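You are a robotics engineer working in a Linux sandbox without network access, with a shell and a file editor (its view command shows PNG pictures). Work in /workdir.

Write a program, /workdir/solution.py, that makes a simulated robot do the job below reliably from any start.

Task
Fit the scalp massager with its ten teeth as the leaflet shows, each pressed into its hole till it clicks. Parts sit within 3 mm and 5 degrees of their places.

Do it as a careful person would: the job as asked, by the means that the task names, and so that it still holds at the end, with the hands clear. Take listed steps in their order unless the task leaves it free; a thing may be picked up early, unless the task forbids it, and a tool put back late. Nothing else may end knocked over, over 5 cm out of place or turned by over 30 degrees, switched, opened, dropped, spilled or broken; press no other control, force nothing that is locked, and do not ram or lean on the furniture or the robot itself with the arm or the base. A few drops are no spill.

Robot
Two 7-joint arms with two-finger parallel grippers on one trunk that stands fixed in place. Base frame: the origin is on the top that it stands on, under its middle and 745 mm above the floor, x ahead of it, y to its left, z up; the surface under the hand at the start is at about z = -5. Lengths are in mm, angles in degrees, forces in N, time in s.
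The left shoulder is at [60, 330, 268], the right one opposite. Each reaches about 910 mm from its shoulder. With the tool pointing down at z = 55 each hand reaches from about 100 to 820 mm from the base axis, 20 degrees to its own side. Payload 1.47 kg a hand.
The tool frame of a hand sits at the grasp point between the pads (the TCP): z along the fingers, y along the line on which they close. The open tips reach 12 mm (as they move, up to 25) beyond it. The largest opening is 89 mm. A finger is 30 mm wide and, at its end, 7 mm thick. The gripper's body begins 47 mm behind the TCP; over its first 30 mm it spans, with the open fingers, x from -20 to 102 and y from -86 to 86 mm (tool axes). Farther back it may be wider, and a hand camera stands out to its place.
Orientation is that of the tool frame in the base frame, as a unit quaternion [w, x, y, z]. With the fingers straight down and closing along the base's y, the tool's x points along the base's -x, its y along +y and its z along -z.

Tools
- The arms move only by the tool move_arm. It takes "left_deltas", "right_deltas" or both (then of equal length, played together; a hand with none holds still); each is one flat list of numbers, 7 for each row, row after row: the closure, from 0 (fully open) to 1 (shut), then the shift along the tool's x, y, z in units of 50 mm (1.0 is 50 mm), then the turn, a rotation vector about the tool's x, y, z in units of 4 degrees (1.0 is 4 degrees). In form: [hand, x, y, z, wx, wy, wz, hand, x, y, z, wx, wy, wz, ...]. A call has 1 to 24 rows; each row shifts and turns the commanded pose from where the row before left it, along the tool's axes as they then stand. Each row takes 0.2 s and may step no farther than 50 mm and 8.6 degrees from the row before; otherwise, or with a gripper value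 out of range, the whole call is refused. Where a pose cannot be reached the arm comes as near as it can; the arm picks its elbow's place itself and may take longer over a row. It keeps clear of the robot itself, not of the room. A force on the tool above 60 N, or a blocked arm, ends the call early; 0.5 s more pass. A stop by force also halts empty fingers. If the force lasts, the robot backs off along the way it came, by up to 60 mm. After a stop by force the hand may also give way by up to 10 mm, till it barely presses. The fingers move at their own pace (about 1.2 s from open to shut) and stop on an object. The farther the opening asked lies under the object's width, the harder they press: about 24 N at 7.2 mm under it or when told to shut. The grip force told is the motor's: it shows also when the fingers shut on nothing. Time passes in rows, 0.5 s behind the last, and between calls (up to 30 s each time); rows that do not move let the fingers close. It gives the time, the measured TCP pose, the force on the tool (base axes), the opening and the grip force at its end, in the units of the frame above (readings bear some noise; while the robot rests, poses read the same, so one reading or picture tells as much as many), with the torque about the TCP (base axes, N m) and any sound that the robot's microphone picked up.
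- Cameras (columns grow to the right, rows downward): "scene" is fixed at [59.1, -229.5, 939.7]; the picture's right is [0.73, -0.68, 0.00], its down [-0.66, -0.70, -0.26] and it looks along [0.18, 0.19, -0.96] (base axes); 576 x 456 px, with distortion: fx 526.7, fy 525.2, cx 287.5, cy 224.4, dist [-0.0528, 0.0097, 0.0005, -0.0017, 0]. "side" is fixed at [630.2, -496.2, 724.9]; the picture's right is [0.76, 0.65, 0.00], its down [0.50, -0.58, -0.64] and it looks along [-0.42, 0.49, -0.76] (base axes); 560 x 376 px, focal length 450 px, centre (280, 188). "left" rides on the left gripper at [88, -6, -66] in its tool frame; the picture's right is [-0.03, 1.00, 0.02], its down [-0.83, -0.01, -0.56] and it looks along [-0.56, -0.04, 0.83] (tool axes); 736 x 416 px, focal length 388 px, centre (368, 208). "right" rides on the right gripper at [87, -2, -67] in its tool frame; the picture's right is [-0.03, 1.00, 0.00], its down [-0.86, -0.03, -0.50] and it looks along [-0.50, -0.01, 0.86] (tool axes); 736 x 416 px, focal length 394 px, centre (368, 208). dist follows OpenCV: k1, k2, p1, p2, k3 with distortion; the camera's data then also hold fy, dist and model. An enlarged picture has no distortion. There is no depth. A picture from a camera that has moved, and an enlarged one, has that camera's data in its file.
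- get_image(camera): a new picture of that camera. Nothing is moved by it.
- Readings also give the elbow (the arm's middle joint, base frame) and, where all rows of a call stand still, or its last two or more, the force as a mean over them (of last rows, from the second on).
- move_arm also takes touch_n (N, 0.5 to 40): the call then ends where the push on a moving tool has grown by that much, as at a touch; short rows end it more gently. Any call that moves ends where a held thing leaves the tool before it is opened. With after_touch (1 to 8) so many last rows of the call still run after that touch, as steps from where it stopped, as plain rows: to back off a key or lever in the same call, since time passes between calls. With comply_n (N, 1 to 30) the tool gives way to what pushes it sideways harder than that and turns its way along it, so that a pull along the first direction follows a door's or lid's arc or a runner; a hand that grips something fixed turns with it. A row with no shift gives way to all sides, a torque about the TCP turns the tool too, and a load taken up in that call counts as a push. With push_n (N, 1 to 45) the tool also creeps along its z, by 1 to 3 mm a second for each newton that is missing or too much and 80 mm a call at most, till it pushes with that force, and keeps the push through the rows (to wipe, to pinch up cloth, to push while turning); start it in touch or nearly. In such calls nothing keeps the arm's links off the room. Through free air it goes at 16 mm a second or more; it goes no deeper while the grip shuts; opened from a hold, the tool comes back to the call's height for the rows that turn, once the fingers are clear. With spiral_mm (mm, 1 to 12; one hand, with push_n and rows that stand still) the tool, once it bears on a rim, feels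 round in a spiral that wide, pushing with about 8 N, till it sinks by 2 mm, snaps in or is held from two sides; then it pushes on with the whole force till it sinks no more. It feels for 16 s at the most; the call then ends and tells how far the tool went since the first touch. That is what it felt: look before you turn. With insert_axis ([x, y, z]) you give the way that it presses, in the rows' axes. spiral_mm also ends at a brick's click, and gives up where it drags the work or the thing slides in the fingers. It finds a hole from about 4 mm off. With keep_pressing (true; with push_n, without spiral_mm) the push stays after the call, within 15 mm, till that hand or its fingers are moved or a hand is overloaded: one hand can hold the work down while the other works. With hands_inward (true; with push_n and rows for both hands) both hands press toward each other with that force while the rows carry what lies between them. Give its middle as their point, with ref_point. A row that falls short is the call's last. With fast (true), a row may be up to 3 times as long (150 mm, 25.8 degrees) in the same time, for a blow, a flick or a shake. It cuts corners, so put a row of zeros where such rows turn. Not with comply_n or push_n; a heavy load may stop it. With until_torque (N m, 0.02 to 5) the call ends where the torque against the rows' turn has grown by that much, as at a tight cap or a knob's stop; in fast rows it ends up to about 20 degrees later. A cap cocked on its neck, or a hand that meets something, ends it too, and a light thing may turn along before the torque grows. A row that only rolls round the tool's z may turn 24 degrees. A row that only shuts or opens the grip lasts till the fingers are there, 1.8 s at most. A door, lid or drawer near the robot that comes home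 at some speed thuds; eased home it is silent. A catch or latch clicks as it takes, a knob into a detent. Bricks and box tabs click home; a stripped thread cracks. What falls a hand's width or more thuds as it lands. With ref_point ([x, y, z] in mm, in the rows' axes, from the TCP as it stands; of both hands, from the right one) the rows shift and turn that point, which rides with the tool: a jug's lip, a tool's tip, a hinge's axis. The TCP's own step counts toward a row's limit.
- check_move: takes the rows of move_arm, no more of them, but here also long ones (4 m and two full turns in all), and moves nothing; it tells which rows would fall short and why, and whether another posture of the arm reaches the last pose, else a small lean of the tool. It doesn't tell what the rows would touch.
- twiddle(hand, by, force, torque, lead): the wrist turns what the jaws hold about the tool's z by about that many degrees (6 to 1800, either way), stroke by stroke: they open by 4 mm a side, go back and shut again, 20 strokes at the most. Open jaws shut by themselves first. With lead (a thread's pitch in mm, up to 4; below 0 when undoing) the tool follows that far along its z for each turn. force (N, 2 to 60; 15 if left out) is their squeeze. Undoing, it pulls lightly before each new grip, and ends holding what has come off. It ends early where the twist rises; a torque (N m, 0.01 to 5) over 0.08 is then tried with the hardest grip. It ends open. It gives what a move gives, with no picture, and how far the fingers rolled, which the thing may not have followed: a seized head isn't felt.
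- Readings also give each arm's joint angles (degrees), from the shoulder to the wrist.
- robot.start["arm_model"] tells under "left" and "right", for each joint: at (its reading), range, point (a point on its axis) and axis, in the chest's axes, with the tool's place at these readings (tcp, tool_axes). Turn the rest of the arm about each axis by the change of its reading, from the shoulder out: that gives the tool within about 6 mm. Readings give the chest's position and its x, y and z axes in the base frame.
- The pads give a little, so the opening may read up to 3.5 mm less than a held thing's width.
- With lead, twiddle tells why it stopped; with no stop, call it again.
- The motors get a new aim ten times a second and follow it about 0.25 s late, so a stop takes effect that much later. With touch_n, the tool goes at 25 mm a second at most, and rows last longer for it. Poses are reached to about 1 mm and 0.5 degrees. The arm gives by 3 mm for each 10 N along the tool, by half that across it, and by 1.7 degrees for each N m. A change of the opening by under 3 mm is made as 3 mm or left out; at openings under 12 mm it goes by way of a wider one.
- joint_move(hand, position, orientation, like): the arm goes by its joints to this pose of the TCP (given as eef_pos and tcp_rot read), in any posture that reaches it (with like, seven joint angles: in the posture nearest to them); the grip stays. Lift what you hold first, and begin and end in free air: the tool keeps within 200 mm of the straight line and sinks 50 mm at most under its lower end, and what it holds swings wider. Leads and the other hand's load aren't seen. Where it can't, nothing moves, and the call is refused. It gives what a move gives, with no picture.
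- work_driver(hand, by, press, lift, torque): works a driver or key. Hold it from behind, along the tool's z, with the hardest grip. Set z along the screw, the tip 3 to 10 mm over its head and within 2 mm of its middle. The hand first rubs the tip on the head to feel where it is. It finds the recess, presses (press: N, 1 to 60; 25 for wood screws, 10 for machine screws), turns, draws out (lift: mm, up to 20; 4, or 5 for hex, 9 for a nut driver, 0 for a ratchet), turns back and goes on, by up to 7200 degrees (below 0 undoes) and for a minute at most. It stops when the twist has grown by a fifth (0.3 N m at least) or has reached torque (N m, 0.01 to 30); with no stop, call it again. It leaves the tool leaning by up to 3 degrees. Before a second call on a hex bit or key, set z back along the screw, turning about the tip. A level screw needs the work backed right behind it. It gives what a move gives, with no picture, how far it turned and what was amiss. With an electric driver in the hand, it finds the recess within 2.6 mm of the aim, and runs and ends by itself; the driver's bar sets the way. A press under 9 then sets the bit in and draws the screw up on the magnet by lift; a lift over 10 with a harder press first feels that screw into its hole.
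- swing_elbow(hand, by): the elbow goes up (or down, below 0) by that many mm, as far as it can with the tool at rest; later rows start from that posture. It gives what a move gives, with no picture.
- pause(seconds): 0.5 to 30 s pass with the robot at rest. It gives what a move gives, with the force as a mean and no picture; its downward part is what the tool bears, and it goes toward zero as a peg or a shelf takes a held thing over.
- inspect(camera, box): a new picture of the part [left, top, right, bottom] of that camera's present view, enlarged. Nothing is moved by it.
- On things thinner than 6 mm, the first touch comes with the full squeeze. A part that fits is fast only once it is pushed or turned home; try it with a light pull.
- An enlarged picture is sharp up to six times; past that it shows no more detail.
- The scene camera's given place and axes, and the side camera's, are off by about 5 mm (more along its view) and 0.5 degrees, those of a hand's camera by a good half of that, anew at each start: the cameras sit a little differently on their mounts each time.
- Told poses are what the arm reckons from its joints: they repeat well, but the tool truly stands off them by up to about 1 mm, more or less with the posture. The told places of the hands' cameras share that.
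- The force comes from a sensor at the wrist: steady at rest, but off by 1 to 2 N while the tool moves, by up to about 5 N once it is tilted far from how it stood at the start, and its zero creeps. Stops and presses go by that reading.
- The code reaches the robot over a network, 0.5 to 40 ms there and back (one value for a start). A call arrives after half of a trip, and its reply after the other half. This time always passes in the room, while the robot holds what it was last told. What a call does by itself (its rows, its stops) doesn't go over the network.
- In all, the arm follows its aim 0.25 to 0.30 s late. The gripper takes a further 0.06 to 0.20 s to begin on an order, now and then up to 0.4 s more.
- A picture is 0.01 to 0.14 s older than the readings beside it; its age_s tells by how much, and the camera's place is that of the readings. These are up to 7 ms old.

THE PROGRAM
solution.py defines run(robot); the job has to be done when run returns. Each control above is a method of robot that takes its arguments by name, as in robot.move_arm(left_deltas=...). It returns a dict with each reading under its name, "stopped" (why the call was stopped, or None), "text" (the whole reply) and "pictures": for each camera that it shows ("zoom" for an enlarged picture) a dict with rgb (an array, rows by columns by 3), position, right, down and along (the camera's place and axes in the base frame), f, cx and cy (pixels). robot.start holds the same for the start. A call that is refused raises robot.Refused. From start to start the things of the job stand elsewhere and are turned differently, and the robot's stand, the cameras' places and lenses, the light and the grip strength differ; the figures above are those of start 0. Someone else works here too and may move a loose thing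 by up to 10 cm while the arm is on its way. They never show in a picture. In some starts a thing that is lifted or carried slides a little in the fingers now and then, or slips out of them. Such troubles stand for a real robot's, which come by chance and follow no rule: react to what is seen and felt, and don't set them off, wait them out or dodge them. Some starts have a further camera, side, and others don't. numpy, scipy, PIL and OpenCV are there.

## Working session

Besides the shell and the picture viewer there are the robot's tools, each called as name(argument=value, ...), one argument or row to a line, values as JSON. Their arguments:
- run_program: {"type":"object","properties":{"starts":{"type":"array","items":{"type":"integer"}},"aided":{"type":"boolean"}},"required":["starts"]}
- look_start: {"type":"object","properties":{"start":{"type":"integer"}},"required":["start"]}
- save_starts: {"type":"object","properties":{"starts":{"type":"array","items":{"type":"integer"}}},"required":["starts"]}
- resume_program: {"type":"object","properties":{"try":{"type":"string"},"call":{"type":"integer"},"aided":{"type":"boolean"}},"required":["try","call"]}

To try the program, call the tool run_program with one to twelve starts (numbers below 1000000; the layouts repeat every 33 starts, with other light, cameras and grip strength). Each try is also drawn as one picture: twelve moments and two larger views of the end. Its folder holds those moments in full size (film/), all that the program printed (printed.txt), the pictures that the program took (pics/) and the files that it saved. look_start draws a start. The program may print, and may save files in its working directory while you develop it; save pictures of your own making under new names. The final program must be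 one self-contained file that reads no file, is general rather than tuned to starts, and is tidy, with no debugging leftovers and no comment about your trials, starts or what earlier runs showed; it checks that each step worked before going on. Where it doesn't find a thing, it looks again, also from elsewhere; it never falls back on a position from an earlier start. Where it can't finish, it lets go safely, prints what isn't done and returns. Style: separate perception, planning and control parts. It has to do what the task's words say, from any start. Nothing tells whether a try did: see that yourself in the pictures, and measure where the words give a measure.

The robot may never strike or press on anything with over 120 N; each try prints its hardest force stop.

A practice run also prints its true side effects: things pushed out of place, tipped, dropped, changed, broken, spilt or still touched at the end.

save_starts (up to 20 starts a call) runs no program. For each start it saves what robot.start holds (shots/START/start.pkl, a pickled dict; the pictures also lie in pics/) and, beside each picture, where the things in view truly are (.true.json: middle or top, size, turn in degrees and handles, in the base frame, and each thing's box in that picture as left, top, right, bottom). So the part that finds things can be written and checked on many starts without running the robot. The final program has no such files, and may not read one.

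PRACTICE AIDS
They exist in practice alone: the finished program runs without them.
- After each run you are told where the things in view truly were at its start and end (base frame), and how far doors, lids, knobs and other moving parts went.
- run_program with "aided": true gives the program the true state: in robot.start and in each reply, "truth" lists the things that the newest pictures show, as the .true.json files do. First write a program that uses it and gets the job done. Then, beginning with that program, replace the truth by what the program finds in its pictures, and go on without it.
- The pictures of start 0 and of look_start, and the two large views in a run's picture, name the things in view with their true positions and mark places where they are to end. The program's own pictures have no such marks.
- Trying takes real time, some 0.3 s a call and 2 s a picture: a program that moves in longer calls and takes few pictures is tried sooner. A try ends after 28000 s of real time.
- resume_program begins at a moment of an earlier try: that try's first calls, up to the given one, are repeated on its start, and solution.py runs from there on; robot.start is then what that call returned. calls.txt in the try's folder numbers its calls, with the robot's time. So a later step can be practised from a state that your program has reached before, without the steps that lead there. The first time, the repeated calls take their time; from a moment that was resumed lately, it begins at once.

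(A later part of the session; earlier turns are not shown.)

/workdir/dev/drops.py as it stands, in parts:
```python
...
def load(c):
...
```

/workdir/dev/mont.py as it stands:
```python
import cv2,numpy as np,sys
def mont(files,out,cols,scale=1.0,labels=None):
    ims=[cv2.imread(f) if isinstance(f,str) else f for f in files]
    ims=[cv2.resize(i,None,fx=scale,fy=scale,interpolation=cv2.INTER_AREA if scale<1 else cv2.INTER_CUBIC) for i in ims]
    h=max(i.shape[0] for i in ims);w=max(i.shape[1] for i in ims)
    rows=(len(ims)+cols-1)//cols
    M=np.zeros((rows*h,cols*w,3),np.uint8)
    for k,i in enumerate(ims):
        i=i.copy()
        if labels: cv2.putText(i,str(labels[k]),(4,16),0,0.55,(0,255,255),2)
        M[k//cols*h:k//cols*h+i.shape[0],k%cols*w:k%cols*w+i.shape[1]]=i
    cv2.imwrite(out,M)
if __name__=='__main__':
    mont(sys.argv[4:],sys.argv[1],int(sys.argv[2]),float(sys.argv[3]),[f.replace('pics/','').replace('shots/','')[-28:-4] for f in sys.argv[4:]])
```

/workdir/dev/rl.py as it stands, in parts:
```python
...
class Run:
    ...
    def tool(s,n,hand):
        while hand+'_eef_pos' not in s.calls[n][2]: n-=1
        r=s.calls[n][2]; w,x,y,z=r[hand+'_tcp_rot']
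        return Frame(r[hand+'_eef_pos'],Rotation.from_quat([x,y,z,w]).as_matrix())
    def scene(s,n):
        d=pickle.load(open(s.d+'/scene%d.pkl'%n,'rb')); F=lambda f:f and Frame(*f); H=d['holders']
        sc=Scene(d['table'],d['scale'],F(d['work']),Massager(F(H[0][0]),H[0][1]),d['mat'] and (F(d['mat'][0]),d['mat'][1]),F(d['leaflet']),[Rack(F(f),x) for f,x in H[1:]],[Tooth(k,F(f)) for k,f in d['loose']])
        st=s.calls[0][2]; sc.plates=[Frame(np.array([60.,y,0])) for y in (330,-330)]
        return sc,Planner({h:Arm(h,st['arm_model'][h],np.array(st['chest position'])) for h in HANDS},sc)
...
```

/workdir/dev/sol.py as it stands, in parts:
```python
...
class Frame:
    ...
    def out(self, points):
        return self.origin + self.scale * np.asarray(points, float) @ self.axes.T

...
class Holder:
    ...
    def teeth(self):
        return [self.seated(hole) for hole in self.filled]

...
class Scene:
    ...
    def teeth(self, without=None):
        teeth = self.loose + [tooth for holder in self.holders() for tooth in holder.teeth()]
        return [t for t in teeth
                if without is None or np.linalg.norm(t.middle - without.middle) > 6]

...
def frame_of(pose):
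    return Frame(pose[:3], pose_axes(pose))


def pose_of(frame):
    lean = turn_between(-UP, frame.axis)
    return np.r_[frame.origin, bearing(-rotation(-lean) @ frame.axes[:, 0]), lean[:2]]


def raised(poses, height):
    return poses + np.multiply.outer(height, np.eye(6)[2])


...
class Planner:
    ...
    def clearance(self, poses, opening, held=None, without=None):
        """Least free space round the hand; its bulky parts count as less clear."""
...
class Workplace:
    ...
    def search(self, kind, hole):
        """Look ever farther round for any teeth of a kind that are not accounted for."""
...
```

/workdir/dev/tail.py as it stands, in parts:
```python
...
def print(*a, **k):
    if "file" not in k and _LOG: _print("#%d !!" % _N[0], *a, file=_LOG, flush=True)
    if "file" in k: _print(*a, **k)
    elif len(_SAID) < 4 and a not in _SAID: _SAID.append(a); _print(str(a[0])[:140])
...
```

```bash
cd /workdir/runs/035_start248; ls; cat printed.txt | head -20; grep -v "  arms\|^#[0-9]* park\|check " log.txt | cut -c1-220 | head -130
```

```text
calls.pkl
calls.txt
film
film.png
log.txt
pics
printed.txt
scene1020.pkl
scene1470.pkl
scene1878.pkl
scene240.pkl
scene612.pkl
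solution.py
v000_left.png
v000_right.png
v000_scene.png
v000_side.png
v003_right.png
v006_right.png
v009_right.png
v010_scene.png
v011_side.png
v025_left.png
v026_left.png
v031_left.png
v032_left.png
v035_left.png
v049_right.png
v050_right.png
v051_right.png
v061_right.png
v085_right.png
v103_left.png
v113_left.png
v114_left.png
v116_left.png
v117_left.png
v133_right.png
v159_left.png
v166_left.png
v171_left.png
v180_left.png
At hole 3 of the near row: no short tooth is in reach.
CRASH SystemExit('DEV limit')
#0 fingers right 0.818 [-1.3 -1.19 7.9]
#0 fingers left 0.993 [1.5 0.389 -4.2]
#0 first 0.956 [170.0 70.0 15.0] 1.8
#0 option Option right 0.289 [226.3 71.7 165.0 330.0 15.0 26.0] None  
#3 fingers right 0.936 [-1.2 -1.2 8.0]
#3 massager [171.0 66.1 15.0] -100.8 0.965 [0.672 0.759]
#3 option Option right 0.471 [210.1 105.0 105.7 330.0 7.5 13.0] None  
#6 option Option right 1 [230.1 39.5 91.2 300.0 26.0 15.0] None  
#9 measured [171.3 65.0 11.7] -100.8 0.978 [0.621 0.789 0.639 0.786]
#11 option Option left 1.15 [138.6 -85.9 172.5 225.0 0 0] None  
#14 posture right -18.2 1.8 0.686 [0.1 0.4 -0.5] 1.2
#17 elbow left -94.3 345.1
#19 posture left -59.7 21.0 1.05 [-0.3 -0.3 -0.1] 2.0
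#21 posture left 38.6 9.9 0.398 [0 0.3 -0.3] 1.6
#23 posture left 43.8 11.4 2.2 [0 -0.1 -0.5] 1.6
#25 fingers left 0.982 [1.5 0.397 -4.3]
#26 rack [123.1 -120.8 10.2] [[1 medium] [2 long] [4 medium]] [0.865 0.92 0.824] [1.3 1.5 1.4 1.3 1.5]
#26 option Option left 0.782 [251.7 290.4 187.7 180.0 0 15.0] None  
#29 posture left -29.6 5.3 0.728 [0.3 0.1 0.1] 1.4
#31 fingers left 0.96 [1.5 0.383 -4.3]
#32 rack [215.3 293.2 10.6] [[0 medium] [1 long] [2 long] [3 medium] [4 long]] [0.843 0.832] [1.5 1.5 1.5 1.4 1.5]
#32 option Option left 0.559 [118.7 -72.5 222.1 90.0 -30.0 0] None  
#35 fingers left 0.84 [1.5 0.4 -4.3]
#35 option Option right 0.708 [286.2 198.1 214.8 300.0 26.0 15.0] None  
#38 posture left -41.2 3.0 0.364 [0 -0.2 -0.2] 1.7
#41 posture left -45.2 0.915 45.2 [0 0 0] 1.6
#43 posture left -50.4 1.06 50.4 [0.4 0.2 0] 1.8
#45 posture left -53.8 2.4 34.4 [0.2 0.1 0.4] 1.8
#49 fingers right 0.936 [-1.2 -1.2 7.9]
#49 candidate short 0.988 [270.3 338.2 -3.0] 165.0
#49 candidate short 0.916 [150.3 343.2 -3.0] 75.0
#49 candidate short 0.522 [155.3 354.5 -3.0] 52.5
#49 candidate short 0.49 [259.0 343.2 -3.0] 142.5
#49 candidate short 0.454 [281.5 333.2 -3.0] 142.5
#50 confirm [[270.3 337.6 -2.8] 165.5 0.833 152]
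#51 confirm [[151.2 343.3 -2.9] -105.4 0.813 136]
#51 option Pick right 7.2 [271.7 343.1 15.2 255.5 0.01 -0.002] 48.1 [-5.7 0 18.1] False
#55 posture left -44.5 1.1 44.5 [0 0 0] 1.6
#57 posture left -45.9 0.528 46.0 [0.2 0.5 0.1] 1.6
#58 posture left -46.0 0.683 46.0 [0 -0.1 0] 1.6
#61 lying [[269.3 335.6 -2.4] 165.7 0.884 151]
#64 felt 0.323 [-0.4 -0.1 1]
#65 felt 0.223 [-0.4 -0.4 1.4]
#65 touch 1.2 [-0.4 -0.4 1.4]
#67 grip 37.4 38.1 [-0.4 0.3 0.5] [-0.385 0.687 3.1]
#68 option Option right 2.7 [258.1 83.6 18.2 345.0 -0.997 0.293] None  
#70 posture left -45.9 0.433 45.9 [0 0 0] 3.5
#72 posture left -48.0 0.849 48.0 [0.2 0.2 0] 1.7
#74 posture left -50.6 0.914 50.6 [0.2 0.2 -0.1] 1.6
#76 posture left -51.6 0.334 51.6 [0.1 0.2 0.1] 1.7
#77 posture left -51.5 0.736 51.5 [0 0 0] 1.7
#81 felt -1 [-0.3 0.2 0.5]
#85 confirm [[264.3 81.3 -2.5] -105.0 0.831 150]
#85 option Pick left 2.3 [259.0 61.5 18.7 -105.0 58.0 -15.5] 24.0 [-13.0 0 20.1] True
#91 posture left -51.5 0.377 51.5 [0 0 0] 1.8
#93 posture left -48.5 4.4 6.4 [0 -0.1 0.3] 1.7
#95 posture left 31.0 8.3 0.878 [-0.4 -0.1 -0.7] 1.5
#97 posture left 25.1 6.1 0.643 [-0.1 0.3 -0.3] 1.5
#99 posture left 32.3 6.8 1.8 [0.3 -0.3 0.1] 1.4
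#101 posture left 39.6 7.9 1.09 [-0.2 0.1 0.2] 1.6
#103 lying [[265.1 80.2 -2.1] -104.7 0.902 161]
#106 felt -0.599 [-0.3 0.3 0.9]
#106 touch 0.401 [-0.3 0.3 0.9]
#108 grip 9.1 9.8 [-0.3 0.2 -0.1] [0.314 0.259 1.4]
#109 option Option left 0.926 [208.1 87.1 44.1 139.2 20.3 23.4] None  
#113 held [0.421 0.085 44.8] [0.144 0.163 -0.213] [-0.224 0.106 0.134] 0.833 125
#114 sight [far 3] [190.7 101.3 12.7] [-0.137 -0.875 1.03] [0.74 0.917] 281
#116 held [0.536 0.084 44.7] [0.114 -0.002 -0.102] [-0.009 0.08 0.005] 0.83 125
#117 sight [far 3] [190.6 101.3 12.7] [-0.147 -0.051 0.066] [0.785 0.91] 251
#119 felt -1.6 [0.4 0.4 0.9]
#119 depth 7.1 [0.028 -0.272]
#121 option Option right 0.601 [190.6 101.3 66.3 300.0 0 0] 0  
#126 posture left -44.0 7.8 0.476 [0 -0.4 -0.1] 1.7
#128 posture left -45.1 3.0 7.5 [0.3 -0.1 -0.1] 1.5
#133 sight [far 3] [190.2 102.2 11.9] [-0.365 0.956 -0.809] [0.385 0.884 0.402] 272
#135 felt -2.2 [-0.4 0.3 0.8]
#135 top True [0.51 1.08 2.8]
#135   F [0 -0.2 0.6] [0.51 1.08 2.8] 0
#136   F [0.1 -0.1 3.3] [0.41 0.685 2.6] 0
#137   F [-0.2 -0.6 9.2] [0.81 1.8 2.4] 0
#138   F [-0.1 -0.2 12.8] [0.51 1.5 2.2] 0
#139   F [-0.1 0 16.4] [0.21 0.985 2.1] 0
#140   heard snap
#140   F [0.5 0.8 19.9] [0.11 0.185 1.05] 1
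#142 option Drag left 15.3 [269.8 302.5 65.8 180.0 0 12.0] 24.0 [0 0 21.8] True
#144 posture right 44.2 7.4 2.6 [0.2 0.1 0.4] 9.5
#148 posture left 6.2 0.374 0.35 [-0.1 0.3 0.4] 0.9
#150 posture left 4.1 0.854 0.151 [0.1 0 0.1] 0.9
#152 posture left 4.6 0.463 0.645 [0.2 0.1 0.1] 0.9
#154 posture left 3.8 0.598 0.261 [-0.2 0.2 0] 0.9
#156 posture left 4.4 0.528 0.304 [-0.2 0 0] 0.9
#159 sight 2 [264.9 302.1 11.0] [-0.403 -0.422 0.418] [0.927 0.791] 157
#162 grip 9.1 9.8 [0 0.5 0.1] [0.108 0.027 0.052]
#163 dragged [32.0 6.2 -0.2] [-0.1 0.8 -0.2]
#166 sight 2 [296.4 307.8 11.0] [-0.503 -0.432 0.045] [0.555 0.656] 159
#166 option Nudge left 13.2 [159.1 352.4 22.3 -15.4 -50.1 13.8] 0  
#171 lying [[151.9 340.2 -2.4] -105.1 0.824 129]
#174 felt -0.454 [-0.1 0.6 -0.7]
#174 touch 0.546 [-0.1 0.6 -0.7]
#176 nudged -1.2 [16.0 -4.0 -0.354] [15.4 -4.2 0] [0.2 0.5 -1.2]
#180 confirm [[155.8 338.5 -2.9] -104.6 0.769 125]
#180 option Nudge left 11.7 [167.5 346.7 22.3 -14.6 -50.3 13.1] 0  
#186 option Nudge left 11.7 [167.5 346.7 22.3 165.4 -50.3 13.1] 0  
#192 option Nudge left 12.2 [164.3 342.4 25.1 165.4 -37.7 9.9] 0  
#198 option Nudge left 13.2 [161.8 350.5 22.3 187.4 -51.6 -6.7] 0  
#204 option Nudge left 12.5 [166.2 341.9 25.1 165.4 -37.7 9.9] 0  
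#210 option Nudge left 11.7 [167.5 346.7 22.3 -14.6 -50.3 13.1] 0  
#216 option Nudge left 11.7 [167.5 346.7 22.3 165.4 -50.3 13.1] 0  
#222 option Nudge left 13.2 [161.8 350.5 22.3 187.4 -51.6 -6.7] 0  
#228 option Nudge left 12.2 [164.3 342.4 25.1 165.4 -37.7 9.9] 0  
#234 option Nudge left 12.5 [166.2 341.9 25.1 165.4 -37.7 9.9] 0  
#240 stuck 
#240 !! At hole 3 of the near row: no short tooth is in reach.
#240 option Nudge left 11.7 [167.5 346.7 22.3 -14.6 -50.3 13.1] 0  
#246 option Pick right 17.4 [208.5 325.1 58.5 150.0 6.0 10.4] 24.0 [0 0 21.8] True
#294 option Pick right 17.4 [210.8 321.1 57.1 315.0 17.0 17.0] 24.0 [0 0 21.8] True
#342 option Pick right 17.5 [206.8 318.8 57.1 105.0 23.2 6.2] 24.0 [0 0 21.8] True
#390 option Pick left 17.0 [213.4 327.3 57.1 180.0 0 24.0] 24.0 [0 0 21.8] True
#396 option Pick right 17.5 [206.8 318.8 57.1 285.0 23.2 6.2] 24.0 [0 0 21.8] True
#444 option Pick left 17.2 [213.4 336.2 55.0 225.0 -24.7 24.7] 24.0 [0 0 21.8] True
#450 option Pick right 17.5 [209.1 327.3 58.5 180.0 0 12.0] 24.0 [0 0 21.8] True
#498 option Pick left 17.4 [210.8 321.1 57.1 135.0 17.0 17.0] 24.0 [0 0 21.8] True
#504 option Pick right 17.6 [213.1 325.0 57.1 345.0 6.2 23.2] 24.0 [0 0 21.8] True
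#552 option Nudge left 11.7 [167.5 346.7 22.3 -14.6 -50.3 13.1] 0  
#558 option Pick left 17.8 [207.8 315.3 55.0 105.0 33.8 9.1] 24.0 [0 0 21.8] True
#564 option Pick left 18.2 [210.8 321.1 57.1 315.0 17.0 17.0] 24.0 [0 0 21.8] True
#570 option Pick left 17.0 [213.1 329.6 57.1 195.0 -6.2 23.2] 24.0 [0 0 21.8] True
#576 option Pick left 18.1 [210.8 333.6 57.1 45.0 -17.0 17.0] 24.0 [0 0 21.8] True
#582 option Pick left 17.7 [207.8 339.4 55.0 255.0 -33.8 9.1] 24.0 [0 0 21.8] True
#588 option Pick left 17.1 [212.2 322.9 57.1 150.0 12.0 20.8] 24.0 [0 0 21.8] True
```

```bash
cd /workdir/runs/035_start248; python - <<'E'
import pickle,numpy as np
c=pickle.load(open('calls.pkl','rb'))
print(type(c),len(c), type(c[0]))
for i in list(range(165,192)):
    e=c[i]
    print(i+1, str(e)[:100] if not isinstance(e,(tuple,list)) else (e[0], ), end=' ')
    r=e[-1] if isinstance(e,(tuple,list)) else e
    if isinstance(r,dict):
        if 'left_eef_pos' in r: print(r['left_eef_pos'], r['left_joint angles'], r.get('stopped'), [l for l in r['text'].split('\n') if 'short' in l or 'reach' in l or 'near' in l])
        else: print(r.get('text','')[:500])
    else: print(r)
E
cat /workdir/dev/rl.py; cat /workdir/dev/tail.py
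```

```text
<class 'tuple'> 2 <class 'list'>
from off import *
class Run:
    def __init__(s,name):
        r,st=name.split('_'); s.d='/workdir/runs/%03d_start%s'%(int(r),st)
        s.calls,s.views=pickle.load(open(s.d+'/calls.pkl','rb'))
    def view(s,n,cam=None):
        (n,cam),=[k for k in s.views if k[0]==n and cam in (None,k[1])]
        m=pickle.loads(s.views[n,cam]); pic=dict(m['pic'],rgb=cv2.imread('%s/v%03d_%s.png'%(s.d,n,cam))[...,::-1].copy())
        v=View(pic); v.camera=Frame(m['origin'],v.camera.axes); v.white=m['white']; v.name=cam
        if m['tool']:
            v.tool=Frame(*m['tool']); v.opening=m['opening']
            v.blocked=v.cover([v.tool.out(corners(b)) for b in hand_boxes(m['opening'])[:4]],2)
        return v
    def tool(s,n,hand):
        while hand+'_eef_pos' not in s.calls[n][2]: n-=1
        r=s.calls[n][2]; w,x,y,z=r[hand+'_tcp_rot']
        return Frame(r[hand+'_eef_pos'],Rotation.from_quat([x,y,z,w]).as_matrix())
    def scene(s,n):
        d=pickle.load(open(s.d+'/scene%d.pkl'%n,'rb')); F=lambda f:f and Frame(*f); H=d['holders']
        sc=Scene(d['table'],d['scale'],F(d['work']),Massager(F(H[0][0]),H[0][1]),d['mat'] and (F(d['mat'][0]),d['mat'][1]),F(d['leaflet']),[Rack(F(f),x) for f,x in H[1:]],[Tooth(k,F(f)) for k,f in d['loose']])
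        st=s.calls[0][2]; sc.plates=[Frame(np.array([60.,y,0])) for y in (330,-330)]
        return sc,Planner({h:Arm(h,st['arm_model'][h],np.array(st['chest position'])) for h in HANDS},sc)
    def truth(s,n,name='tooth'):
        return [t for t in s.calls[n][2].get('truth') or [] if name in t['name'] and 'rack' not in t['name'].replace(name,'',name!='tooth')]
def overlay(v,solids_cols,gamma=0.7):
    im=np.uint8(255*(v.rgb[...,::-1]/255)**gamma).copy()
    for solids,col in solids_cols:
        for so in solids:
            cv2.polylines(im,[cv2.convexHull(np.int32(v.project(so)*16))],True,col,1,cv2.LINE_AA,4)
    return im
from mont import mont


# DEV
import time as _time, pickle as _pickle, traceback as _tb
_LOG = open("log.txt", "w") if __name__ != "sol" else None
_N = [0]
def _fmt(v):
    if isinstance(v, np.ndarray) and v.ndim == 0: v = float(v)
    if isinstance(v, (np.ndarray, list, tuple)): return "[" + " ".join(_fmt(x) for x in v) + "]"
    if isinstance(v, (float, np.floating)): return "%.1f" % v if abs(v) > 1.2 else "%.3g" % round(v, 3)
    return str(v)
def note(*a):
    print("#%d" % _N[0], *[_fmt(x) for x in a], file=_LOG, flush=True)
_print = print
def print(*a, **k):
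    if "file" not in k and _LOG: _print("#%d !!" % _N[0], *a, file=_LOG, flush=True)
    if "file" in k: _print(*a, **k)
    elif len(_SAID) < 4 and a not in _SAID: _SAID.append(a); _print(str(a[0])[:140])
_SAID = []
class _Spy:
    def __init__(s, r): s._r = r; s.start = r.start; s.Refused = r.Refused; s.calls = [("start", {}, {k: v for k, v in r.start.items() if k != "pictures"})]
    def __getattr__(s, n):
        def f(**k):
            if _N[0] > 2200 or _time.time() - _T0 > 3000: raise SystemExit("DEV limit")
            r = getattr(s._r, n)(**k); _N[0] += 1
            s.calls.append((n, k, {a: b for a, b in r.items() if a != "pictures"}))
            if n == "check_move" and "short" in r["text"]: note("  check", r["text"][:150])
            if r.get("heard"): note("  heard", r["heard"])
            if r.get("stopped") and "as much as was asked" not in r["stopped"]: note("  stopped", r["stopped"])
            return r
        return f
_view = Rig.view
_VIEWS = {}
def _spyview(self, camera, picture, whole):
    v = _view(self, camera, picture, whole)
    if _LOG:
        _VIEWS[_N[0], camera] = _pickle.dumps(dict(pic={k: x for k, x in picture.items() if k != "rgb"}, origin=v.camera.origin, white=v.white, tool=v.tool and (v.tool.origin, v.tool.axes), opening=camera in HANDS and self.opening(camera)))
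        cv2.imwrite("v%03d_%s.png" % (_N[0], camera), picture["rgb"][..., ::-1])
    return v
Rig.view = _spyview
_T0 = _time.time()
def dump(scene):
    F = lambda f: f and (f.origin, f.axes, f.scale)
    _pickle.dump(dict(table=scene.table, scale=scene.scale, work=F(scene.work), leaflet=F(scene.leaflet), mat=scene.mat and (F(scene.mat[0]), scene.mat[1]), holders=[(F(h.frame), h.filled) for h in scene.holders()], loose=[(t.kind, F(t.frame)) for t in scene.loose]), open("scene%d.pkl" % _N[0], "wb"))
    return ""
_DROPS = DROPS_HERE
if _DROPS == -2:
    _rng = np.random.default_rng(int(_time.time() * 1000) % 2**31); _did = set()
    def _move(thing, key, p):
        if key in _did: return
        _did.add(key)
        if _rng.random() > p: return
        d = _rng.choice([8, 20, 40, 70, 100]) * heading(_rng.uniform(0, 360)); o = thing.frame.origin
        thing.frame = Frame(o + d, rotation(_rng.normal(0, 8) * UP)).carry(Frame(-o)).carry(thing.frame); note("MOVE", type(thing).__name__, d)
    _take, _stand, _press = Job.take, Job.stand_in, Job.press
    def _take2(self, kind, hole):
        for i, t in enumerate(self.scene.loose): _move(t, ("l", i, hole), 0.5)
        for i, t in enumerate(self.scene.racks): _move(t, ("r", i, hole), 0.3 * (kind != "short"))
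        return _take(self, kind, hole)
    def _stand2(self, holder, hole): _move(holder, ("s", hole), 0.3); return _stand(self, holder, hole)
    def _press2(self, hole): _move(self.scene.massager, ("p", hole), 0.2); return _press(self, hole)
    Job.take, Job.stand_in, Job.press = _take2, _stand2, _press2
if _DROPS == -1:
    def _work(self):
        self.survey(); rng = np.random.default_rng(int(_time.time() * 1000) % 2**31); sc, rig = self.scene, self.rig
        todo = [(k, h) for k, hs in LEAFLET_STEPS for h in hs]; n = int(rng.integers(2, 6))
        for k, h in todo[:n]: self.fit(k, h)
        for k, h in todo[n:]:
            try:
                self.take(k, h); hand = self.load.pick.hand; here = self.carried()[0].middle
                u = rng.choice([0, 1, 1, rng.random()]); p = here * (1 - u) + sc.massager.mouth(h) * u + rng.normal(0, 9, 3)
                p[2] = sc.table + (rng.uniform(78, 100) if u else rng.uniform(26, 70))
                yaws = self.planner.YAWS
                if not self.reach(self.planner.options(hand, rig.joints(hand), upright_poses(self.load.held, p, yaws), 0 * yaws)): note("no way")
                p = self.carried()[0].middle; rig.set_opening(hand, 16); self.load = None; note("DROP", k, p); self.rise(hand, 30)
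                self.overview(p); views = []
                for _ in range(3):
                    hand = self.aim(np.r_[p[:2], sc.table + 25], 230, 28, unlike=views); rig.set_opening(hand, 89); views.append(rig.picture(hand))
                note("stray", k, p, dump(sc))
            except Setback as e: note("skip", e); self.load = None
    Job.work = _work
if _DROPS > 0:
    _init, _play, _J, _left = Job.__init__, Rig.play, [], [_DROPS]
    def _init2(self, robot): _init(self, robot); _J.append(self); _J.append(np.random.default_rng(int(_time.time() * 1000) % 2**31))
    def _play2(self, hand, rows, **o):
        job, rng = _J
        if job.held(hand) and _left[0] and self.closure[hand] > 0.99 and self.opening(hand) > 5 and len(job.clicked) >= (_DROPS - _left[0]) * 10 / _DROPS and rng.random() < (0.45 if len(rows) > 8 and not o else 0.2):
            k = int(rng.integers(0, len(rows))); _left[0] -= 1
            stop = _play(self, hand, rows[:k + 1], **o)
            note("DROP", job.carried()[0].kind, job.carried()[0].middle)
            self.set_opening(hand, self.opening(hand) + 5); self.set_opening(hand, 0)
            return "the held thing left the tool"
        return _play(self, hand, rows, **o)
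    Job.__init__, Rig.play = _init2, _play2
_run = run
def run(robot):
    spy = _Spy(robot); t = _time.time()
    try: _run(spy)
    except (Exception, SystemExit) as e: note(_tb.format_exc()); _print('CRASH', repr(e)[:200])
    finally:
        note("real", _time.time() - t, "cpu", _time.process_time())
        _pickle.dump((spy.calls, _VIEWS), open("calls.pkl", "wb"))Traceback (most recent call last):
  File "<stdin>", line 5, in <module>
IndexError: tuple index out of range
```

View /workdir/runs/035_start248/film.png

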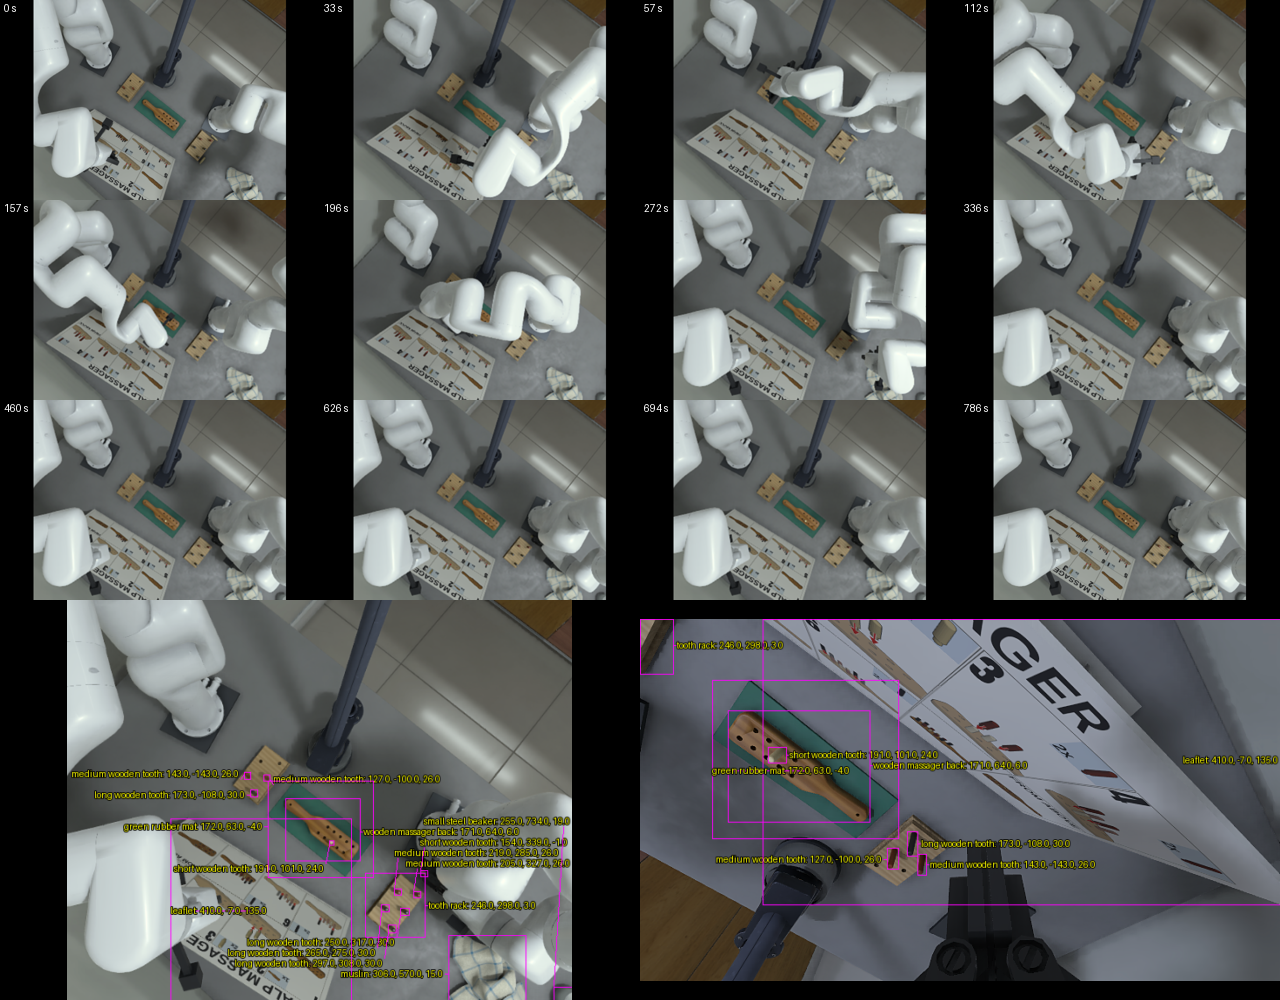

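```bash
cd /workdir/runs/035_start248; python - <<'E'
import pickle,numpy as np
np.set_printoptions(precision=1,suppress=True,linewidth=200)
c,_=pickle.load(open('calls.pkl','rb'))
for i in list(range(165,188)):
    n,k,r=c[i]
    print(i,n,end=' ')
    if 'left_eef_pos' in r: print(r['left_eef_pos'], r['left_joint angles'], r.get('stopped'), [l for l in r['text'].split('\n') if 'short' in l or 'reach' in l or 'near' in l])
    else: print(r.get('text','')[:700].replace('\n',' | '))
    if n in('check_move',) and i in (181,184): print(np.array(k['left_deltas']).reshape(-1,7)[:4]*[1,50,50,50,4,4,4])
    if n=='move_arm' and i>=175: print(np.array(k['left_deltas']).reshape(-1,7).sum(0)*[1,50,50,50,4,4,4])
E
```

```text
165 move_arm [301.2, 308.5, 105.1] [0.0, -24.5, 4.7, 160.8, 3.2, 55.6, 1.9] None []
166 inspect 2.65 times; it has an f, cx and cy of its own
167 move_arm [300.9, 308.5, 104.8] [0.0, -24.4, 4.7, 160.8, 3.2, 55.6, 1.9] None []
168 check_move every row is in reach
169 move_arm [191.5, 346.4, 92.6] [-36.6, -21.6, -6.7, 167.1, 18.7, 74.4, 82.8] None []
170 move_arm [168.0, 354.1, 59.4] [-42.8, -5.1, -8.9, 164.7, 18.7, 70.9, 98.9] None []
171 inspect 3.68 times; it has an f, cx and cy of its own
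172 move_arm [160.3, 349.1, 29.6] [-87.6, 2.0, 36.1, 166.0, 19.4, 63.0, 96.8] None []
173 move_arm [159.8, 350.1, 26.8] [-87.7, 3.1, 35.7, 165.9, 18.7, 62.1, 97.1] None []
174 move_arm [160.3, 349.3, 23.4] [-87.5, 4.2, 35.6, 165.9, 18.4, 61.0, 97.4] stopped in row 9 (left hand): the force on the tool changed by as much as was asked; the commanded pose now lies on the row's line, as far along as the tool got []
175 move_arm [160.3, 349.1, 23.3] [-87.5, 4.4, 35.6, 165.9, 18.3, 61.0, 97.5] None []
[ 1.  -0.   0.9  0.7  0.   0.   0. ]
176 move_arm [175.7, 345.4, 22.5] [-85.6, 5.7, 36.9, 164.7, 20.5, 60.4, 99.1] None []
[  6.  -16.   -0.1   0.    0.    0.    0. ]
177 move_arm [175.4, 345.1, 29.6] [-85.5, 3.0, 37.3, 164.9, 21.7, 62.7, 98.3] None []
[ 1.   0.  -6.3 -4.9  0.   0.   0. ]
178 move_arm [160.0, 349.8, 30.2] [-86.9, 1.7, 35.2, 166.1, 19.5, 63.2, 96.6] None []
[ 2.  16.2  0.   0.   0.   0.   0. ]
179 move_arm [161.0, 349.2, 35.1] [-86.5, 0.1, 35.5, 166.0, 20.3, 64.7, 96.4] None ["left hand out of reach, approached as far as the arm can: row 1 (row 1: the arm would meet the robot's body; short by 3.0 mm and 0.0 degrees)"]
[  4.   -7.9 -22.8 -22.7   0.    0.    0. ]
180 inspect 2.71 times; it has an f, cx and cy of its own
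181 check_move left hand would fall short: row 1, 2, 3, 4, 5, 6, 7, 8 (row 1: the arm would meet the robot's body; short by 51.0 mm and 0.0 degrees; another posture of the arm reaches the last pose)
[[  1.   -6.7 -37.4 -33.4   0.    0.    0. ]
 [  1.    7.2 -41.3 -28.3   0.    0.    0. ]
 [  1.    0.3 -47.2 -37.    0.    0.    0. ]
 [  1.    0.3 -47.2 -37.    0.    0.    0. ]]
182 check_move left hand would fall short: row 1, 2, 3, 4, 5, 6, 7, 8 (row 1: the arm would meet the robot's body; short by 51.0 mm and 0.0 degrees; another posture of the arm reaches the last pose)
183 check_move left hand would fall short: row 1, 2, 3, 4, 5, 6, 7, 8, 9, 10, 11, 12 (row 1: the arm would meet the robot's body; short by 51.0 mm and 0.0 degrees; another posture of the arm reaches the last pose)
184 check_move left hand would fall short: row 1, 2, 3, 5 (row 1: the arm would meet the robot's body; short by 56.0 mm and 0.0 degrees; another posture of the arm reaches the last pose)
[[  1.   -5.  -39.3 -39.4   0.1  -0.1   0.3]
 [  1.  -12.1  -1.5  -0.2  -4.1   1.4  13.8]
 [  1.  -12.1   1.5  -0.5  -3.6   2.4  13.8]
 [  1.  -17.8 -36.8 -42.9   0.    0.    0. ]]
185 check_move left hand would fall short: row 1, 2, 3, 15 (row 1: the arm would meet the robot's body; short by 56.0 mm and 0.0 degrees; another posture of the arm reaches the last pose)
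186 check_move left hand would fall short: row 1, 2, 18 (row 1: the arm would meet the robot's body; short by 56.0 mm and 0.0 degrees; another posture of the arm reaches the last pose)
187 check_move left hand would fall short: row 1, 2, 3, 4, 5, 6, 7, 8, 9, 10, 11, 12, 13, 14, 15, 16, 17, 18 (row 1: the arm would meet the robot's body; short by 51.0 mm and 0.0 degrees; another posture of the arm reaches the last pose)
```

```bash
cd /workdir/dev; cat > t1.py <<'E'
from rl import *
np.set_printoptions(precision=1,suppress=True,linewidth=200)
r=Run('35_248'); sc,pl=r.scene(240)
def gaps(pose):
    f=frame_of(pose); c=f.out(pl.HAND_GUARDS[:,:3]); g=pl.guards[:4]
    return cdist(c,g[:,:3])-g[:,3]-pl.HAND_GUARDS[:,3:]
for n in (169,170,172,174,176,178,179):
    p=pose_of(r.tool(n,'left')); print(n,p, 'clear',pl.clearance(p[None],0)); print(gaps(p).min(1),gaps(p).argmin(1))
p=pose_of(r.tool(179,'left'))
for h in (3,6,10,20,30): print(h,gaps(raised(p,h)).min(1))
print([t.middle for t in sc.teeth()])
for run in ('33_248',):
    r=Run(run)
    for i,(n,k,x) in enumerate(r.calls):
        if n=='move_arm' and 'out of reach' in x['text']:
            h='left' if 'left_deltas' in k else 'right'; p=pose_of(r.tool(i,h)); print(i,p,x[h+'_joint angles'],gaps(p).min(1),[l for l in x['text'].split('\n') if 'out of reach' in l])
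E
python t1.py
```

```text
169 [191.5 346.4  92.6 -43.6 -41.6  13.3] clear [25.2]
[ 28.3  77.5  35.1  78.  106.4  55.9] [1 1 2 2 3 2]
170 [168.  354.1  59.4 -15.2 -50.4  13.6] clear [12.9]
[  5.4  47.4  28.8  67.1 100.3  28.7] [1 1 1 1 2 1]
172 [160.3 349.1  29.6 -15.1 -50.1  13.7] clear [7.4]
[ 6.2 42.3 10.9 51.4 89.6 15.5] [1 1 1 1 2 1]
174 [160.3 349.3  23.4 -15.1 -50.1  13.7] clear [1.2]
[ 9.2 44.1  9.9 50.7 89.9 15.3] [1 1 1 1 1 1]
176 [175.7 345.4  22.5 -15.2 -50.1  13.9] clear [0.6]
[22.6 54.3 22.8 61.5 96.7 15.8] [1 1 1 1 1 1]
178 [160.  349.8  30.2 -15.1 -50.   13.5] clear [7.9]
[ 5.8 42.2 10.8 51.5 89.6 16. ] [1 1 1 1 2 1]
179 [161.  349.2  35.1 -15.1 -50.   13.8] clear [8.3]
[ 4.5 41.7 12.8 53.  90.2 16.5] [1 1 1 1 2 1]
3 [ 3.3 41.1 13.6 53.6 90.2 17. ]
6 [ 2.3 40.6 14.5 54.2 90.3 17.6]
10 [ 0.9 40.  15.7 55.1 90.6 18.5]
20 [-1.6 39.1 19.5 57.8 91.5 21.4]
30 [-3.  38.9 22.  61.1 92.9 23.5]
[array([155.8, 338.5,  -2.9]), array([190.2, 102.2,  22.2]), array([ 126.6, -101.6,   24.4]), array([ 172.8, -109.9,   28.3]), array([ 142.8, -144.2,   24.4]), array([204.6, 327.3,  25.2]), array([250.5, 317.6,  29.1]), array([296.4, 307.8,  29.1]), array([219.4, 284.2,  25.2]), array([265.3, 274.5,  29.1])]
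181 [169.  342.5  40.6 -36.8 -41.7  31. ] [-67.8, 2.6, 32.1, 161.5, 14.0, 67.4, 96.4] [  7.5  56.1  24.4  68.  111.2  42.7] ["left hand out of reach, approached as far as the arm can: row 2 (row 2: the arm would meet the robot's body; short by 4.0 mm and 0.0 degrees)"]
411 [ 232.8 -110.    73.9  -78.1   69.5   -0.1] [1.6, -1.1, 3.7, 174.4, 92.9, 69.1, 175.3] [372.9 433.7 417.9 460.1 512.8 424.8] ['right hand out of reach, approached as far as the arm can: row 5 (row 5: joint 7 at its end (1 is at the shoulder); short by 3.0 mm and 3.0 degrees)']
```

```bash
cd /workdir/dev; cat > t2.py <<'E'
from rl import *
import glob,re
np.set_printoptions(precision=1,suppress=True,linewidth=200)
r=Run('35_248'); sc,pl=r.scene(240)
def gaps(pose):
    f=frame_of(pose); c=f.out(pl.HAND_GUARDS[:,:3]); g=pl.guards
    return cdist(c,g[:,:3])-g[:,3]-pl.HAND_GUARDS[:,3:]
for d in sorted(glob.glob('/workdir/runs/03[2-5]_start*')):
    m=re.search(r'(\d+)_start(\d+)$',d)
    if not m: continue
    try: r=Run(m[1]+'_'+m[2])
    except Exception: continue
    for i,(n,k,x) in enumerate(r.calls):
        if n=='move_arm' and 'out of reach' in x['text']:
            h='left' if 'left_deltas' in k else 'right'; p=pose_of(r.tool(i,h)); print(m[0],i,h,len(k[h+'_deltas'])//7,p,np.array(x[h+'_joint angles']),'%.1f'%gaps(p).min(),[l[l.find('can:')+4:][:200] for l in x['text'].split('\n') if 'out of reach' in l])
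E
python t2.py; grep -h -B4 "fell short" ../runs/035_*/log.txt | cut -c1-200
```

```text
032_start159 332 right 3 [ 227.   262.8   92.1 -105.1   -0.1    0.1] [115.8  54.8 -60.4  85.8  49.5  69.  -27.5] 55.2 [' row 2 (row 2: the arm would meet the other arm; short by 9.0 mm and 0.0 degrees)']
033_start248 181 left 4 [169.  342.5  40.6 -36.8 -41.7  31. ] [-67.8   2.6  32.1 161.5  14.   67.4  96.4] 7.5 [" row 2 (row 2: the arm would meet the robot's body; short by 4.0 mm and 0.0 degrees)"]
033_start248 411 right 9 [ 232.8 -110.    73.9  -78.1   69.5   -0.1] [  1.6  -1.1   3.7 174.4  92.9  69.1 175.3] 69.5 [' row 5 (row 5: joint 7 at its end (1 is at the shoulder); short by 3.0 mm and 3.0 degrees)']
035_start248 179 left 4 [161.  349.2  35.1 -15.1 -50.   13.8] [-86.5   0.1  35.5 166.   20.3  64.7  96.4] 4.5 [" row 1 (row 1: the arm would meet the robot's body; short by 3.0 mm and 0.0 degrees)"]
035_start254 190 left 24 [  58.6 -158.7  241.9  179.7    0.3   11.7] [ 43.1   5.3  43.4 110.5   8.7  66.9  82.6] 82.5 [' row 20 (row 20: the arm would meet the other arm; short by 39.0 mm and 0.0 degrees)']
035_start280 345 left 2 [ 130.8  411.9  320.7 -179.8    3.9   -1.6] [-74.5 -81.9   7.6 149.4   8.3 107.9 -70. ] 74.3 [" row 1 (row 1: the arm would meet the robot's body; short by 17.0 mm and 2.0 degrees)"]
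035_start289 165 right 3 [179.9 290.9  56.  -86.1  19.9   1.3] [ 70.4  33.8   8.5 108.    3.1  19.3 -20. ] 11.2 [" row 1 (row 1: the arm would meet the robot's body; short by 8.0 mm and 0.0 degrees)"]
#181 posture right -9.3 0.644 0.301 [-0.3 0.5 -0.1] 1
#184 posture left -44.4 0.38 44.4 [0 0.1 0] 1.7
#186 posture left -44.9 1.3 22.2 [-0.3 0 0.5] 1.6
#189 posture left 44.2 6.1 0.582 [0 0.3 0.1] 1.6
#190 !! At hole 3 of the near row: the left arm fell short of its goal.
--
#340 park right 6.0 4.8 [466.9 -94.8 390.0 -150.0]
#342   arms left
#342   arms left
#342   arms left
#345 !! At hole 5 of the far row: the left arm fell short of its goal.
--
#155 park left 12.3 4.7 [-346.9 565.2 240.0 450.0]
#158 posture left -43.2 7.9 2.9 [0.2 -0.3 0.2] 1.6
#160 posture left -25.8 0.407 25.9 [0.3 0.3 0] 1.2
#164 lying [[179.8 286.2 -1.7] -176.1 0.89 157]
#165 !! At hole 3 of the near row: the right arm fell short of its goal.
```

```bash
cd /workdir; cat > solution.py <<'E'
import numpy as np, pickle
from scipy.spatial.transform import Rotation as R
def run(robot):
    s=robot.start; w,x,y,z=s['left_tcp_rot']; A=R.from_quat([x,y,z,w]).as_matrix(); p=np.array(s['left_eef_pos'])
    print(p)
    def chk(steps,cl=1.0):
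        rows=[]
        for d in steps: rows+=[cl,*(A.T@np.array(d,float)/50),0,0,0]
        return robot.check_move(left_deltas=[float(v) for v in rows])['text'][:170]
    for out in (0,2,4,6,8,10,12,16):
        print(out,chk([(out,0,0)]+[(0,0,3)]*20))
    for out in (0,4,8):
        print('open',out,chk([(out,0,0)]+[(0,0,3)]*20,0.0))
    print(chk([(12,0,0),(0,0,100)]))
    print(chk([(12,0,12),(0,0,100)]))
E
```

```text
(no output)
```

resume_program(
  try="035_start248",
  call=179,
)

```text
start 248: the program ran to its end; ended at 312 s after 13 calls; force stops 0; side effects: none; picture: runs/036_start248/film.png
truly, at the start (base frame, mm): long wooden tooth middle [173.0, -108.0, 30.0], turned 43.0 degrees; medium wooden tooth middle [174.0, 322.0, 26.0], turned -21.0 degrees; short wooden tooth middle [270.0, 335.0, -1.0], turned 81.0 degrees; medium wooden tooth middle [188.0, 279.0, 26.0], turned 8.0 degrees; long wooden tooth middle [219.0, 312.0, 30.0], turned -138.0 degrees; long wooden tooth middle [234.0, 269.0, 30.0], turned -57.0 degrees; medium wooden tooth middle [143.0, -143.0, 26.0], turned -90.0 degrees; short wooden tooth middle [152.0, 340.0, -1.0], turned 170.0 degrees; medium wooden tooth middle [127.0, -100.0, 26.0], turned -118.0 degrees; long wooden tooth middle [265.0, 302.0, 30.0], turned 117.0 degrees; leaflet middle [410.0, -7.0, 135.0], turned -93.0 degrees; wooden massager back middle [172.0, 64.0, 6.0], turned -101.0 degrees; muslin middle [306.0, 570.0, 15.0], its own corners [[370.0, 499.0, -6.0], [372.0, 614.0, -5.0], [269.0, 632.0, -6.0], [244.0, 456.0, -6.0]], 21% lying open; green rubber mat middle [172.0, 63.0, -4.0], turned -101.0 degrees; tooth rack middle [124.0, -119.0, 3.0], turned -100.0 degrees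; tooth rack middle [215.0, 293.0, 3.0], turned -102.0 degrees
truly, at the end (base frame, mm): long wooden tooth middle [173.0, -108.0, 30.0], turned 43.0 degrees; medium wooden tooth middle [205.0, 327.0, 26.0], turned -21.0 degrees; short wooden tooth middle [191.0, 101.0, 24.0], turned -25.0 degrees; medium wooden tooth middle [219.0, 285.0, 26.0], turned 7.0 degrees; long wooden tooth middle [250.0, 317.0, 30.0], turned -138.0 degrees; long wooden tooth middle [265.0, 275.0, 30.0], turned -58.0 degrees; medium wooden tooth middle [143.0, -143.0, 26.0], turned -90.0 degrees; short wooden tooth middle [154.0, 339.0, -1.0], turned -19.0 degrees; medium wooden tooth middle [127.0, -100.0, 26.0], turned -118.0 degrees; long wooden tooth middle [297.0, 308.0, 30.0], turned 117.0 degrees; tooth rack middle [246.0, 298.0, 3.0], turned -102.0 degrees; leaflet middle [410.0, -7.0, 135.0], turned -93.0 degrees; muslin middle [306.0, 570.0, 15.0], its own corners [[370.0, 499.0, -6.0], [372.0, 614.0, -5.0], [269.0, 632.0, -6.0], [244.0, 456.0, -6.0]], 21% lying open; wooden massager back middle [171.0, 64.0, 6.0], turned -100.0 degrees; green rubber mat middle [172.0, 63.0, -4.0], turned -101.0 degrees; small steel beaker middle [255.0, 734.0, 19.0], turned -123.0 degrees
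[161.  349.1  35.2]
0 left hand would fall short: row 2, 3, 4, 5, 6, 7, 8, 9, 10, 11, 12, 13, 14, 15, 16, 17, 18, 19, 20, 21 (row 2: the arm would meet the robot's body; short by 3.0 mm and 0.
2 left hand would fall short: row 4, 5, 6, 7, 8, 9, 10, 11, 12, 13, 14, 15, 16, 17, 18, 19, 20, 21 (row 4: the arm would meet the robot's body; short by 3.0 mm and 0.0 degr
4 every row is in reach
6 every row is in reach
8 every row is in reach
10 every row is in reach
12 every row is in reach
16 every row is in reach
open 0 left hand would fall short: row 2, 3, 4, 5, 6, 7, 8, 9, 10, 11, 12, 13, 14, 15, 16, 17, 18, 19, 20, 21 (row 2: the arm would meet the robot's body; short by 3.0 mm and 0.
open 4 every row is in reach
open 8 every row is in reach
every row is in reach
every row is in reach
```

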